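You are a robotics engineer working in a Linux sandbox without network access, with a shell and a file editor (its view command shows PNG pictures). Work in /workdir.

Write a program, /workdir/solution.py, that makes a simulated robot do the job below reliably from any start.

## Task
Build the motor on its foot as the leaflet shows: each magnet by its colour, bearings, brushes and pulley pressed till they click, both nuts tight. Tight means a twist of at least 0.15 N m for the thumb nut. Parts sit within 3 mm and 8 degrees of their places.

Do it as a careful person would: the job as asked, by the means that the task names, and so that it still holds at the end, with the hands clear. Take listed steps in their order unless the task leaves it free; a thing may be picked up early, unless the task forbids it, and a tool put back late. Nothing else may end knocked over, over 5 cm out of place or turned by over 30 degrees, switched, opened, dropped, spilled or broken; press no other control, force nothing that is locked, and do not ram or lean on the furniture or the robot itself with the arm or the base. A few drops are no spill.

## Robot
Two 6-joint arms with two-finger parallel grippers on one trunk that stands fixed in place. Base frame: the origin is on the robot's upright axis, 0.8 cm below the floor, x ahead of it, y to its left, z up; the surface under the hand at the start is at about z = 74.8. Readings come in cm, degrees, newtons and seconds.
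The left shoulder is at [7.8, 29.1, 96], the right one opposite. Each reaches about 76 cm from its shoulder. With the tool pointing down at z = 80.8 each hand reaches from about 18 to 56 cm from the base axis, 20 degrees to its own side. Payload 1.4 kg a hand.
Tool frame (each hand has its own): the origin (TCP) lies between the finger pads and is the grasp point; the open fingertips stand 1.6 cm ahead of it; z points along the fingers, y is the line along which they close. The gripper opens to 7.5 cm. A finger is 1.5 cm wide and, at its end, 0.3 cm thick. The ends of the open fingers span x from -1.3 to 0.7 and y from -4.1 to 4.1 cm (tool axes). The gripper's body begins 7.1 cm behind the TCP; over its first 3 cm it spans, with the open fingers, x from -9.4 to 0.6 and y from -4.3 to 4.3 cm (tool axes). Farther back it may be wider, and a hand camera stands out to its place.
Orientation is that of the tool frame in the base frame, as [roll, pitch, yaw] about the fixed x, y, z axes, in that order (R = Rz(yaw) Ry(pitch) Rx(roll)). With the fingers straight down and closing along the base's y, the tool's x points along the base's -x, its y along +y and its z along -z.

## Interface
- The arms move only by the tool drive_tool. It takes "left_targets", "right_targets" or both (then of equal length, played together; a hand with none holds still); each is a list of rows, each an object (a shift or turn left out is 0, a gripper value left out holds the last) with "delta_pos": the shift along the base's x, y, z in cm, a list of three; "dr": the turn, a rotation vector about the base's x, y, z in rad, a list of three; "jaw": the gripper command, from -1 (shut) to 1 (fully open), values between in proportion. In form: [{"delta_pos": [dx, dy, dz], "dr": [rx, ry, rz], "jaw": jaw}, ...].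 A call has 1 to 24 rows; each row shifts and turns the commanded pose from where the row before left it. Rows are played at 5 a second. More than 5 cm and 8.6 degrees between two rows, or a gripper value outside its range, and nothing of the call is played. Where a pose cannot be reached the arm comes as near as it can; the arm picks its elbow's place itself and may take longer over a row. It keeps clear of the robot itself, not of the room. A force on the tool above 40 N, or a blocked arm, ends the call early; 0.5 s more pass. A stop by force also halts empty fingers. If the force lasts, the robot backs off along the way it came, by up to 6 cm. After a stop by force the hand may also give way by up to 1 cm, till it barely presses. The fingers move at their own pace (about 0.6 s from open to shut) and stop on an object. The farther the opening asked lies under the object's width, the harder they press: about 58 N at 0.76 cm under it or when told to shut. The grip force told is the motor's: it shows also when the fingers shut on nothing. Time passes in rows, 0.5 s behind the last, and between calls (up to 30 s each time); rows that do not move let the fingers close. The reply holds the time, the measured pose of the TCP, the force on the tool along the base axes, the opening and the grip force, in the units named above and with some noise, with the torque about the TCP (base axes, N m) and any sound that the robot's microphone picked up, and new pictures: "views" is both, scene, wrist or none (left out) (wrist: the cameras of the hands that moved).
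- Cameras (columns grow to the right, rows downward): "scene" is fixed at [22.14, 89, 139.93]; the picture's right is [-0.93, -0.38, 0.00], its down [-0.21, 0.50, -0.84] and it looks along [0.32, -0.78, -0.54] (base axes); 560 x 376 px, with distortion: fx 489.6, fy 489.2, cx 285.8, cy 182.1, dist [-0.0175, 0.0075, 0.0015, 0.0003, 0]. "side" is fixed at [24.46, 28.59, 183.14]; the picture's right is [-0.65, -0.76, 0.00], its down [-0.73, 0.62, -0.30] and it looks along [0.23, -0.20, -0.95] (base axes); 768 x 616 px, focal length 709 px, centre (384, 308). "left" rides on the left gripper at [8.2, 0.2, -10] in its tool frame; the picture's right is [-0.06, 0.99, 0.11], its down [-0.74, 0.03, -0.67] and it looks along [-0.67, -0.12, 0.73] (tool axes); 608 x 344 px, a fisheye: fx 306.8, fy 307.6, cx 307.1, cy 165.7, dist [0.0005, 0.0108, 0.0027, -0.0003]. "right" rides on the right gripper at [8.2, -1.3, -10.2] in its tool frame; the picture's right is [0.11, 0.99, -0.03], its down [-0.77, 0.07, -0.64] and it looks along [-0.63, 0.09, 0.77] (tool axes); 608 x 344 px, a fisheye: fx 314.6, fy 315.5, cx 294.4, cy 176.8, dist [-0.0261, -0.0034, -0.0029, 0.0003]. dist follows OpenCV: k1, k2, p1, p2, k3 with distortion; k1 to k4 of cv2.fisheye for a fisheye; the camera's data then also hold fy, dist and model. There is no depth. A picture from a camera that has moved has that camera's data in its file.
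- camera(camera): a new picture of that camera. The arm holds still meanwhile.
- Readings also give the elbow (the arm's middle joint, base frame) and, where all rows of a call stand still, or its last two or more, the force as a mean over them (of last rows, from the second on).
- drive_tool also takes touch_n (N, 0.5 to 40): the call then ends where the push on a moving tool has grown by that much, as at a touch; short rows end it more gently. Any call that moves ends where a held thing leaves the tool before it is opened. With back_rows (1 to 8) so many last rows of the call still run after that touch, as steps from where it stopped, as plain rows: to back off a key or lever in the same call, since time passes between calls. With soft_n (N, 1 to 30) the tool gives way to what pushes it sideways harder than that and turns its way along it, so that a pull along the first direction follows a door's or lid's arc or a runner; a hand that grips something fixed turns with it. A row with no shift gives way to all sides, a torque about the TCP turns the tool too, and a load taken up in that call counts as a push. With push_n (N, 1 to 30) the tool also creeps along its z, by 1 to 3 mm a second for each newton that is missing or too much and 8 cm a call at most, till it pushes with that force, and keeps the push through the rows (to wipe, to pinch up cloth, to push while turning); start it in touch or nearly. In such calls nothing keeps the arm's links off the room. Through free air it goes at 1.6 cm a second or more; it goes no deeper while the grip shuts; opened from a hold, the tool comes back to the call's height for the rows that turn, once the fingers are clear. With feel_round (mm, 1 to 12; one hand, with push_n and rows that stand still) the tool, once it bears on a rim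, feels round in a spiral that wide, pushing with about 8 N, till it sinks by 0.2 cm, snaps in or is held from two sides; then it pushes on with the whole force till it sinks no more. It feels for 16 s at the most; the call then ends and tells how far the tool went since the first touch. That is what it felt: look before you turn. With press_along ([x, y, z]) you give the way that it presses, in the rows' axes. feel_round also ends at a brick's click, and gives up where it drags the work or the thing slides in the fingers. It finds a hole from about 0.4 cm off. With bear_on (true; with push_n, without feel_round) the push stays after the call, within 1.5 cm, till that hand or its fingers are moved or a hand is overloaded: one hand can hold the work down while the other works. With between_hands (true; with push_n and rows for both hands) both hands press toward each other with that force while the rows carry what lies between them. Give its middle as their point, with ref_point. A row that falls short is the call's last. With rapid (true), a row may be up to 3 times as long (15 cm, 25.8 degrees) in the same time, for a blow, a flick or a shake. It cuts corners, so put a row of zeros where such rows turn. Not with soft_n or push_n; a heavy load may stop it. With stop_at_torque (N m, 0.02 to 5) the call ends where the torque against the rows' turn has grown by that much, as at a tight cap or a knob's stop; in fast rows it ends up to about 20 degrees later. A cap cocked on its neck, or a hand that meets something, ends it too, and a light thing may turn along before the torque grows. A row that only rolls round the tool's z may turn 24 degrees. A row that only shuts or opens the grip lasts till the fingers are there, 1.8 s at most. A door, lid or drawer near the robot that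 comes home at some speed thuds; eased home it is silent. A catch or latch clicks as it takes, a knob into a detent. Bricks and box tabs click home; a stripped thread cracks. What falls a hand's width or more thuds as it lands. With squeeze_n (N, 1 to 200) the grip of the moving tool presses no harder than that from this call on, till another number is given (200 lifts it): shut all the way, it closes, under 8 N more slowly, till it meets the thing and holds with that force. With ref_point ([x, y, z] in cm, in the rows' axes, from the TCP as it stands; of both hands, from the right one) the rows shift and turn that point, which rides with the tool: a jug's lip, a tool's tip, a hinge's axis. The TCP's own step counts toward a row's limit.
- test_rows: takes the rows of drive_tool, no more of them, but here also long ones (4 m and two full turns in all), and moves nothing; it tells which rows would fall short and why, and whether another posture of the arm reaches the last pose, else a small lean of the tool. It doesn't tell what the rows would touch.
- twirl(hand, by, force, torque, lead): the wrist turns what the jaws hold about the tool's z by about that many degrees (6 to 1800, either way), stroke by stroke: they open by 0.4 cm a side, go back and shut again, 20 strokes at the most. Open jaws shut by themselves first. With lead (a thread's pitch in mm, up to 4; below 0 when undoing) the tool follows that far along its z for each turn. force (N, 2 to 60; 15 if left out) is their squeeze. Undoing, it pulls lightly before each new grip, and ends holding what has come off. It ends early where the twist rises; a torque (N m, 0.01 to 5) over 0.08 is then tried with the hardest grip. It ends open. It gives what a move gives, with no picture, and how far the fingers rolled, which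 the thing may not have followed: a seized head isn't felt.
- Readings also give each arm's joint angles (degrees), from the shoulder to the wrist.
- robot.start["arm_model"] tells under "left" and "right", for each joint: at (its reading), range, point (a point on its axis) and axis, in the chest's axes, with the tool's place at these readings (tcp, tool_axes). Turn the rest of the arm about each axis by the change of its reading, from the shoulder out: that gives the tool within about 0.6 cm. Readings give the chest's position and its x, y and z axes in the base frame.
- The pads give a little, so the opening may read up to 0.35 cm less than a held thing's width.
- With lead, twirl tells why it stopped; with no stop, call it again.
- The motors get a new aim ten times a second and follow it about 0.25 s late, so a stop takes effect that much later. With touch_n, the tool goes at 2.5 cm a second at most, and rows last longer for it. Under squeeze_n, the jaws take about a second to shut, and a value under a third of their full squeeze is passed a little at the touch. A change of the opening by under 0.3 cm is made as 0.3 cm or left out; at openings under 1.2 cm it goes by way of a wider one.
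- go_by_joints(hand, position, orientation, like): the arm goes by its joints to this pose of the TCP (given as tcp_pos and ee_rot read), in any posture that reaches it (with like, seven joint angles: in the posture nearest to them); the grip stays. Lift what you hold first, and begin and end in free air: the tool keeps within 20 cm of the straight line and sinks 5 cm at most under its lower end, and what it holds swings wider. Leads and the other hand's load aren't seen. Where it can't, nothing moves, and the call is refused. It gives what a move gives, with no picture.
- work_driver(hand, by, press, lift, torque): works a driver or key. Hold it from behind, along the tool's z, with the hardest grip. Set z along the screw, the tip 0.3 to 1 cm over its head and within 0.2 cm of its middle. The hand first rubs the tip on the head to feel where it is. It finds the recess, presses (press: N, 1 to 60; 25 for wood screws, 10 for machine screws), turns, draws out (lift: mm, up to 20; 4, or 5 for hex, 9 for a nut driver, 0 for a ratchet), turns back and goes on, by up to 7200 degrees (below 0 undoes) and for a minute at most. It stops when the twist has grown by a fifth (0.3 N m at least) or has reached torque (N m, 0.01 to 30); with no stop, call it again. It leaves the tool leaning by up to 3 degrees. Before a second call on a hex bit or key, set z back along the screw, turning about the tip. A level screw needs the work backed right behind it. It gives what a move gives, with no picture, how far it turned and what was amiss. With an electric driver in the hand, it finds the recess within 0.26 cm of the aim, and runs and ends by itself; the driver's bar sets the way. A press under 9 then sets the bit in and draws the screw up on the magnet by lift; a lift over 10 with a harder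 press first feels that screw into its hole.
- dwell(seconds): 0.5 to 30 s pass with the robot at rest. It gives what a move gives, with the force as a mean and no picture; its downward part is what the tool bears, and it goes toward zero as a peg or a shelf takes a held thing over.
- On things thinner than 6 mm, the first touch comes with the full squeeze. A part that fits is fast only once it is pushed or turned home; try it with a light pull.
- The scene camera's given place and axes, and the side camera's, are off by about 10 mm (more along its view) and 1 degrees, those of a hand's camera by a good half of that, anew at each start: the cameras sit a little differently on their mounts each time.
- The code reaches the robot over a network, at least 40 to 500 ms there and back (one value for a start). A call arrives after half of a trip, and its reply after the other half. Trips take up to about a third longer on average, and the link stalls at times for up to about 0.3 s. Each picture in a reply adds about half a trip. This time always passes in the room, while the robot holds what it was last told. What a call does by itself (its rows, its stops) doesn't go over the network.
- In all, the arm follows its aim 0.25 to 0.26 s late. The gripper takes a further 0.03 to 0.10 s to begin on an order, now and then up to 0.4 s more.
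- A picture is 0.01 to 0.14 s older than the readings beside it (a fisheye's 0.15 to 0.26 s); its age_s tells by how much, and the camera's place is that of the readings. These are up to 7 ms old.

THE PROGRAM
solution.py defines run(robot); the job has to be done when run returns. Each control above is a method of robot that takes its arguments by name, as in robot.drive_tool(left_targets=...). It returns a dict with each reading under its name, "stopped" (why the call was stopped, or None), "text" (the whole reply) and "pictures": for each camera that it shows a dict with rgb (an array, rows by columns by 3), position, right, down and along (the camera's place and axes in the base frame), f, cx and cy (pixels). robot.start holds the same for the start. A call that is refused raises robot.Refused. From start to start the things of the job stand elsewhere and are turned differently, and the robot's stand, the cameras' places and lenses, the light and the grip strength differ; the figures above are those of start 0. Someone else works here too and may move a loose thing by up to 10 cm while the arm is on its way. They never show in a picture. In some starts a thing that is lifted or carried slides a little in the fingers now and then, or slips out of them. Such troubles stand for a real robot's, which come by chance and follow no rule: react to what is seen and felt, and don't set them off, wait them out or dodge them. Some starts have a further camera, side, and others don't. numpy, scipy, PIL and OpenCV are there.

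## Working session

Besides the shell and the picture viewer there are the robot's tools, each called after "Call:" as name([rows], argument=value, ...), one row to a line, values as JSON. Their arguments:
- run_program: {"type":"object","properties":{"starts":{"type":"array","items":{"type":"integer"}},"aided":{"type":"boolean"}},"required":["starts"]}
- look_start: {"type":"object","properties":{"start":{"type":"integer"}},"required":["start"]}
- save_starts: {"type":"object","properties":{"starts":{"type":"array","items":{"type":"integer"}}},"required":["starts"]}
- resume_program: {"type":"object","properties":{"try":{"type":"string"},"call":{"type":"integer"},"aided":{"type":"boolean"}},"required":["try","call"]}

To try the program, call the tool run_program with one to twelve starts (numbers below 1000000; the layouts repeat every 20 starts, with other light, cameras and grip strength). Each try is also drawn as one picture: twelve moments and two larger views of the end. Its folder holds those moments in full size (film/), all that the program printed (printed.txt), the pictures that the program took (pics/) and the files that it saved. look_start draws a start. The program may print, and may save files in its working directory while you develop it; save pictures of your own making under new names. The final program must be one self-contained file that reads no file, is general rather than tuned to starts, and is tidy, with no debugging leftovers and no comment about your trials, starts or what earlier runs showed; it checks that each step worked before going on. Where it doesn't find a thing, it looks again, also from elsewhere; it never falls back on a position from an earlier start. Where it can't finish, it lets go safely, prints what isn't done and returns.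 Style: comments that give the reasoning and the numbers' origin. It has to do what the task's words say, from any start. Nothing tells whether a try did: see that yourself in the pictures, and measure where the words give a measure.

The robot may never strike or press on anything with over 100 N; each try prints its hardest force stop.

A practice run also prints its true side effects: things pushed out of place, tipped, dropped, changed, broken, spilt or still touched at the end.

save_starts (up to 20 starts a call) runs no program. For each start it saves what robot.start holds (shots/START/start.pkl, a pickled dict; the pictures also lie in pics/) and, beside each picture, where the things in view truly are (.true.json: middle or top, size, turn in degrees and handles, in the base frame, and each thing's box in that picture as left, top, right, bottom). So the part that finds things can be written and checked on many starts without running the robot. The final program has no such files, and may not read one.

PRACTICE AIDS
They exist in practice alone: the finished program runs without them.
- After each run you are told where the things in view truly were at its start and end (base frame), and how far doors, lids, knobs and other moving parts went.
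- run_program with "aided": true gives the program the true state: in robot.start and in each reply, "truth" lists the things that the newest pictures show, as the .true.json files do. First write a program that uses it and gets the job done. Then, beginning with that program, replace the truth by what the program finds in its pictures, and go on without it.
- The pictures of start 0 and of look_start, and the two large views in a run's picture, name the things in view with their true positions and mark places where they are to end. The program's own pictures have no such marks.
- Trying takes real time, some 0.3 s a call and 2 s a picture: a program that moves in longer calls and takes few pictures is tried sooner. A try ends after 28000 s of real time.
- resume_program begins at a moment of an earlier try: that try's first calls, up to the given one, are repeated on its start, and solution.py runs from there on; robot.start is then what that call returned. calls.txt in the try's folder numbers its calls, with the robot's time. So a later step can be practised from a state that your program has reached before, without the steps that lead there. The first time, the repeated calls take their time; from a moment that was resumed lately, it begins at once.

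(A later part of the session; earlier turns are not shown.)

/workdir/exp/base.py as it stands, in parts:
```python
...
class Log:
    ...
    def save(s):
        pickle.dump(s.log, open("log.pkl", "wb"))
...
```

View /workdir/runs/046_start147/film.png

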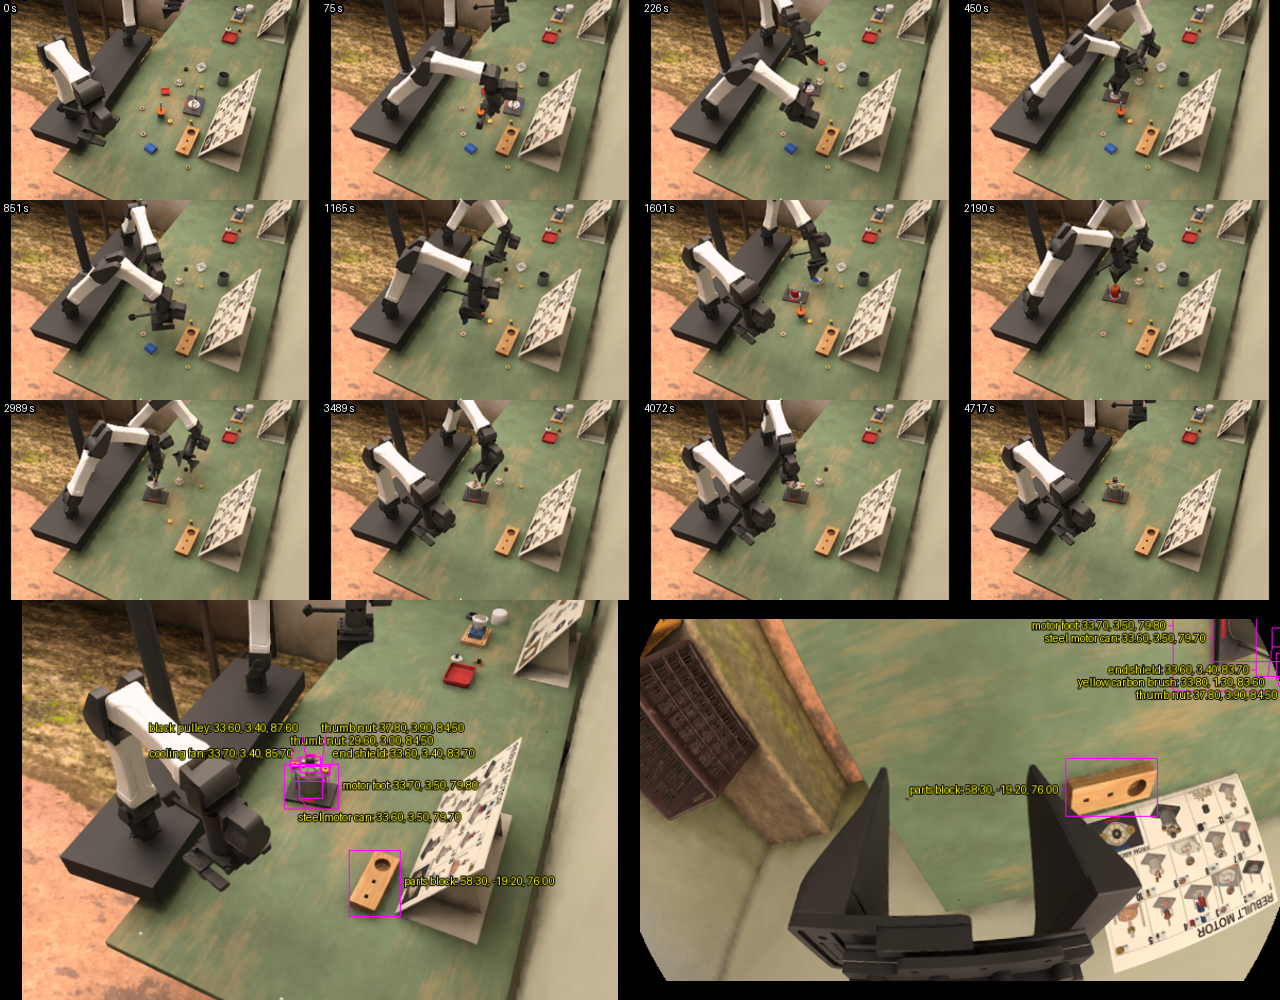

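```bash
cd /workdir; cat > /tmp/ends.py <<'E'
import glob,os
from PIL import Image,ImageDraw
S=[142,143,147,149,150,152,153,156,158,159]
M=Image.new('RGB',(4*400,3*260))
for i,s in enumerate(S):
    f=sorted(glob.glob(f'runs/046_start{s}/film/*.png'))[-1]
    im=Image.open(f).convert('RGB').resize((400,260));ImageDraw.Draw(im).text((4,4),str(s),fill='yellow');M.paste(im,(i%4*400,i//4*260))
M.save('/tmp/ends.png')
for s,lo,hi in((143,.22,.5),(156,.33,.55)):
    P=sorted(glob.glob(f'runs/046_start{s}/pics/*.png'),key=lambda p:int(os.path.basename(p).split('_')[0]))
    M=Image.new('RGB',(4*400,4*226))
    for i in range(16):
        p=P[int(len(P)*(lo+(hi-lo)*i/15))]
        im=Image.open(p).convert('RGB').rotate(180).resize((400,226));ImageDraw.Draw(im).text((4,4),os.path.basename(p),fill='yellow');M.paste(im,(i%4*400,i//4*226))
    M.save(f'/tmp/mid{s}.png')
E
python3 /tmp/ends.py
```

```text
(no output)
```

View /tmp/ends.png

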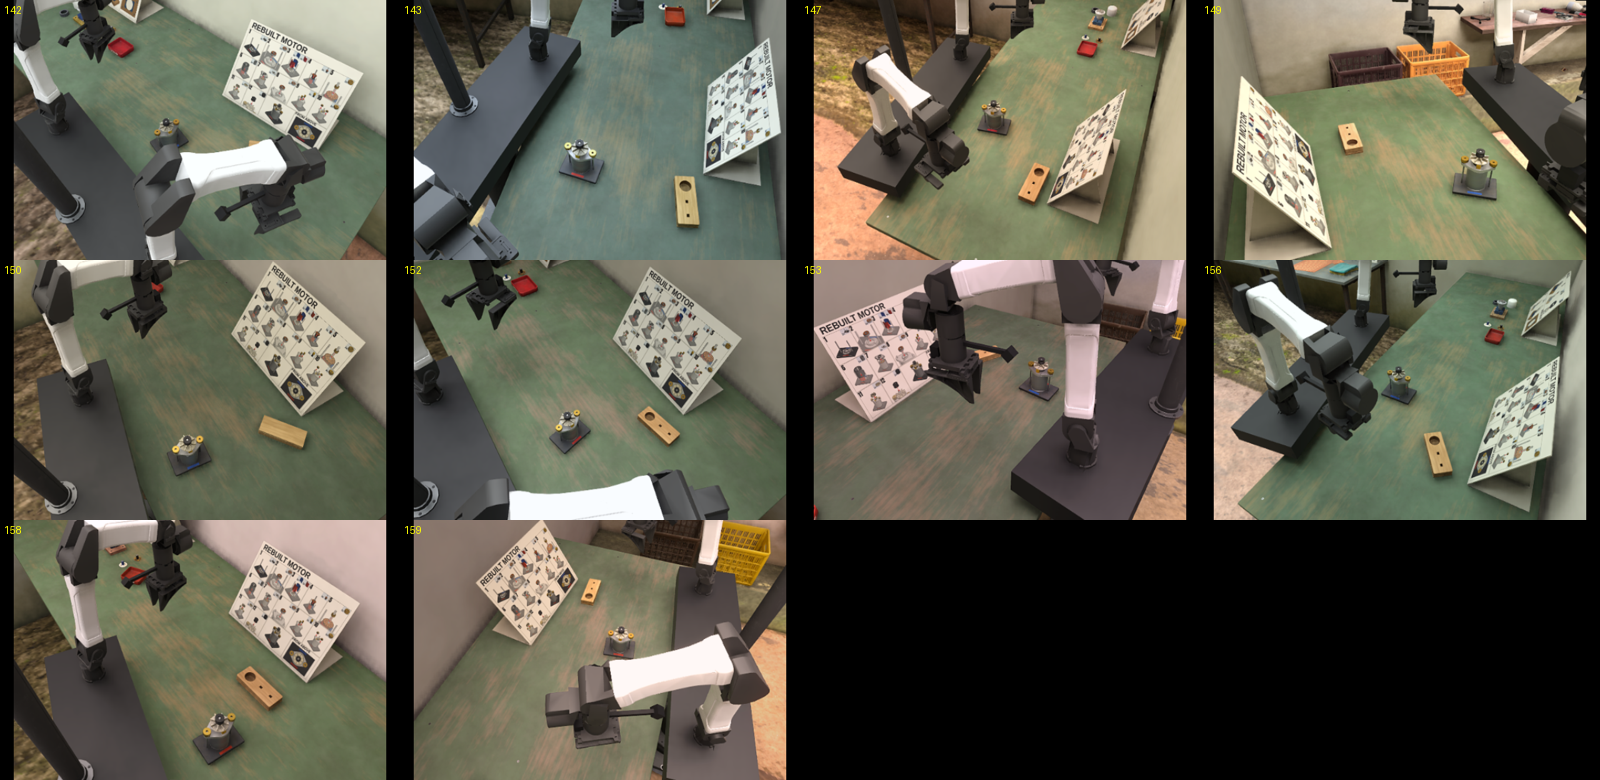

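View /tmp/mid143.png

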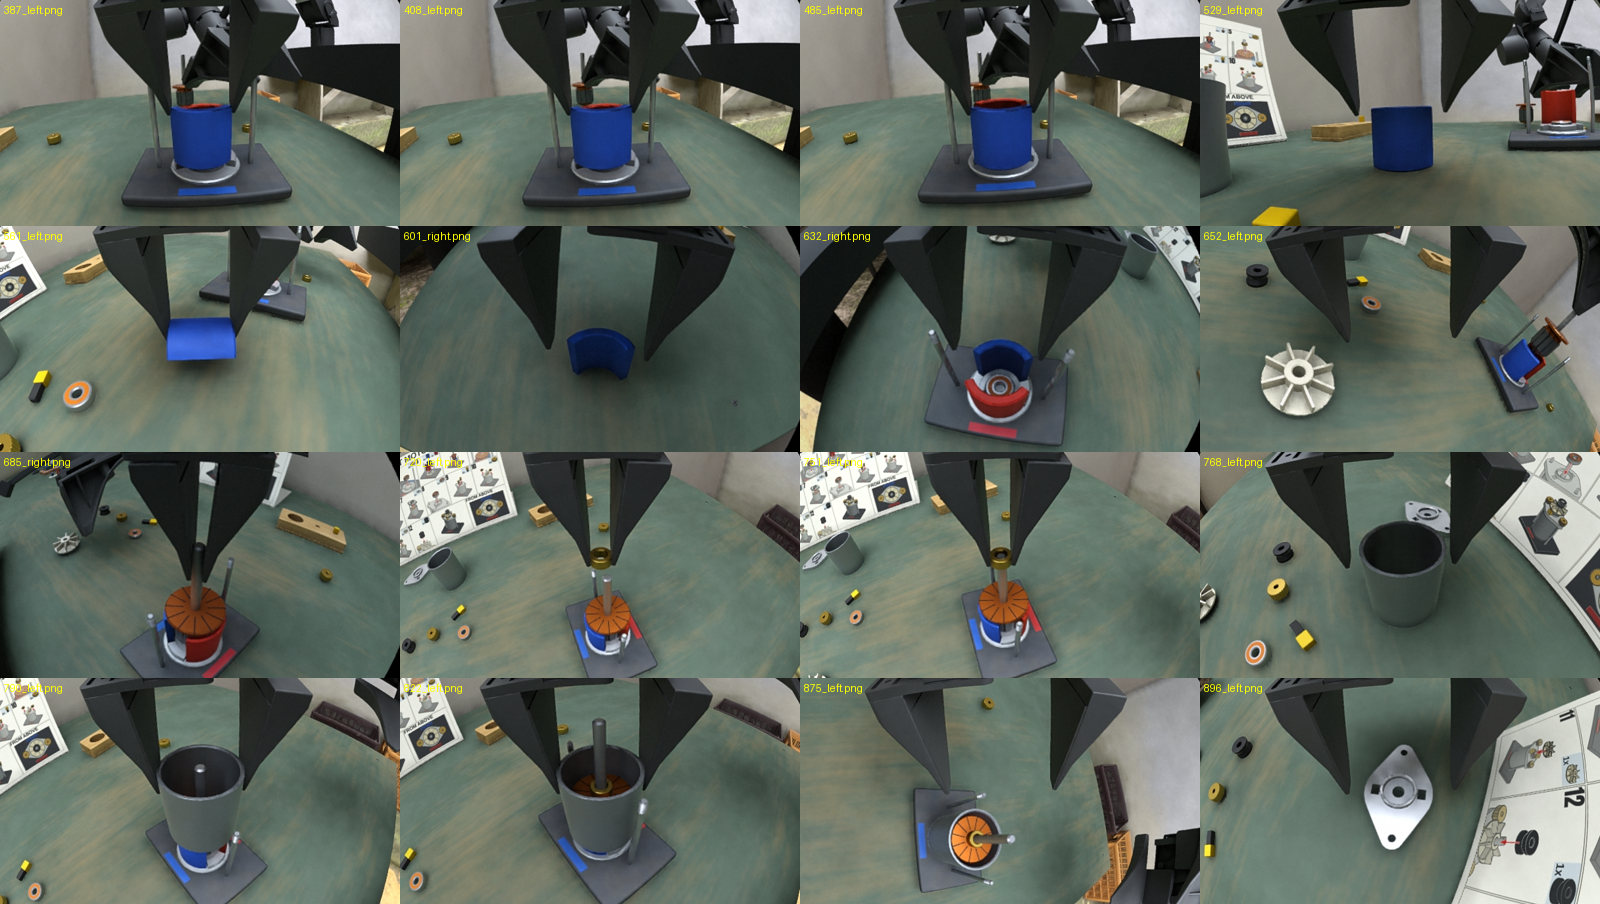

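View /tmp/mid156.png

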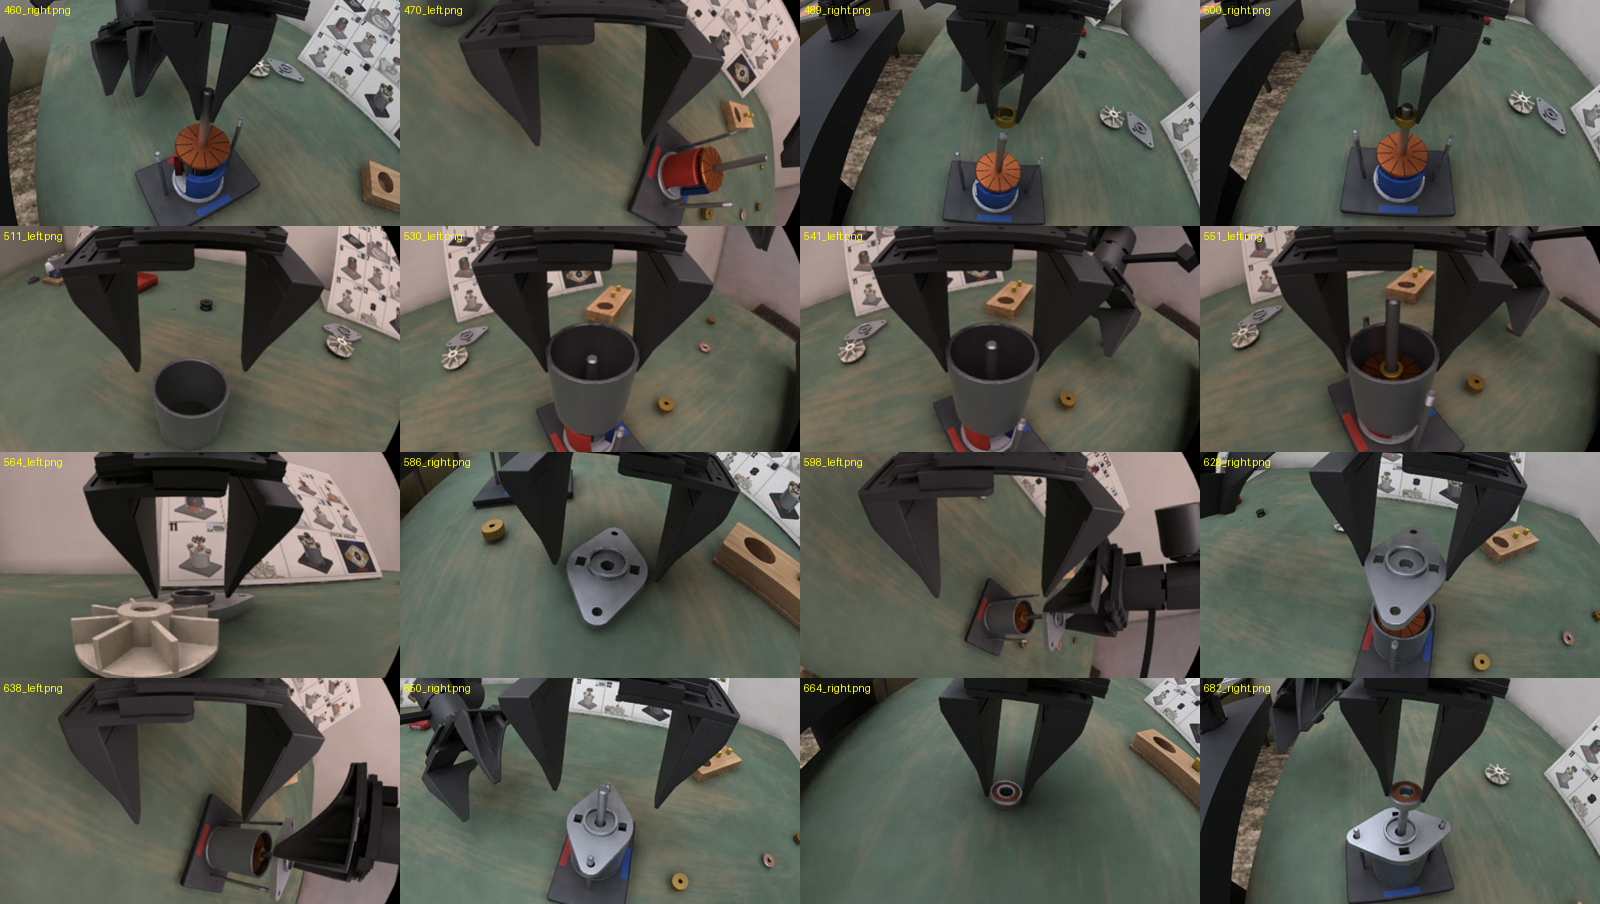

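```bash
cd /workdir; cmp solution.py runs/046_start142/solution.py && echo "same as validated"; grep -n "^import\|^from" solution.py; grep -nE "open\(|pickle|imwrite|\.save\(|truth|dbg|say\(" solution.py; grep -n "print(" solution.py; grep -niE "#.*(start [0-9]|run [0-9]|practice|earlier run|my trial)" solution.py; head -24 solution.py
```

```text
same as validated
16:import contextlib
17:import itertools
18:import math
19:from collections import namedtuple
21:import cv2
22:import numpy as np
23:from scipy.ndimage import gaussian_filter, gaussian_filter1d
24:from scipy.spatial import ConvexHull
25:from scipy.spatial.distance import cdist
26:from scipy.spatial.transform import Rotation
3219:                print(f"Trouble: {trouble}.")
3258:    print("Not done: " + "; ".join(job.flaws + left) + "." if job.flaws or left else "The motor is built.")
"""Builds the motor kit on its foot, in the leaflet's order.

The parts fit with about half a millimetre of play, while the soft arms are millimetres and degrees off their readings.
So the hand cameras guide every move:

1. Both arms survey the table. Matching the pictures on its grain calibrates the arms and gives the table's height.
2. Parts are found by their colour and outline, and measured by fitting their shapes to the edges in the pictures.
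3. The foot is slid to where both hands reach it.
4. Each part is taken, regrasped on the table if need be, aimed while the other hand's camera watches, and lowered.
5. A step is done only when the part is seen in its place, its click is heard, or the nut's twist is felt.
   Otherwise the robot lays down what it holds, looks again and tries anew.

Lengths are in cm, forces in N and angles in degrees; the turn in a twist (turn, shift) is in radians.
Poses are 4 x 4 matrices in the base frame.
"""
import contextlib
import itertools
import math
from collections import namedtuple

import cv2
import numpy as np
from scipy.ndimage import gaussian_filter, gaussian_filter1d
from scipy.spatial import ConvexHull
```

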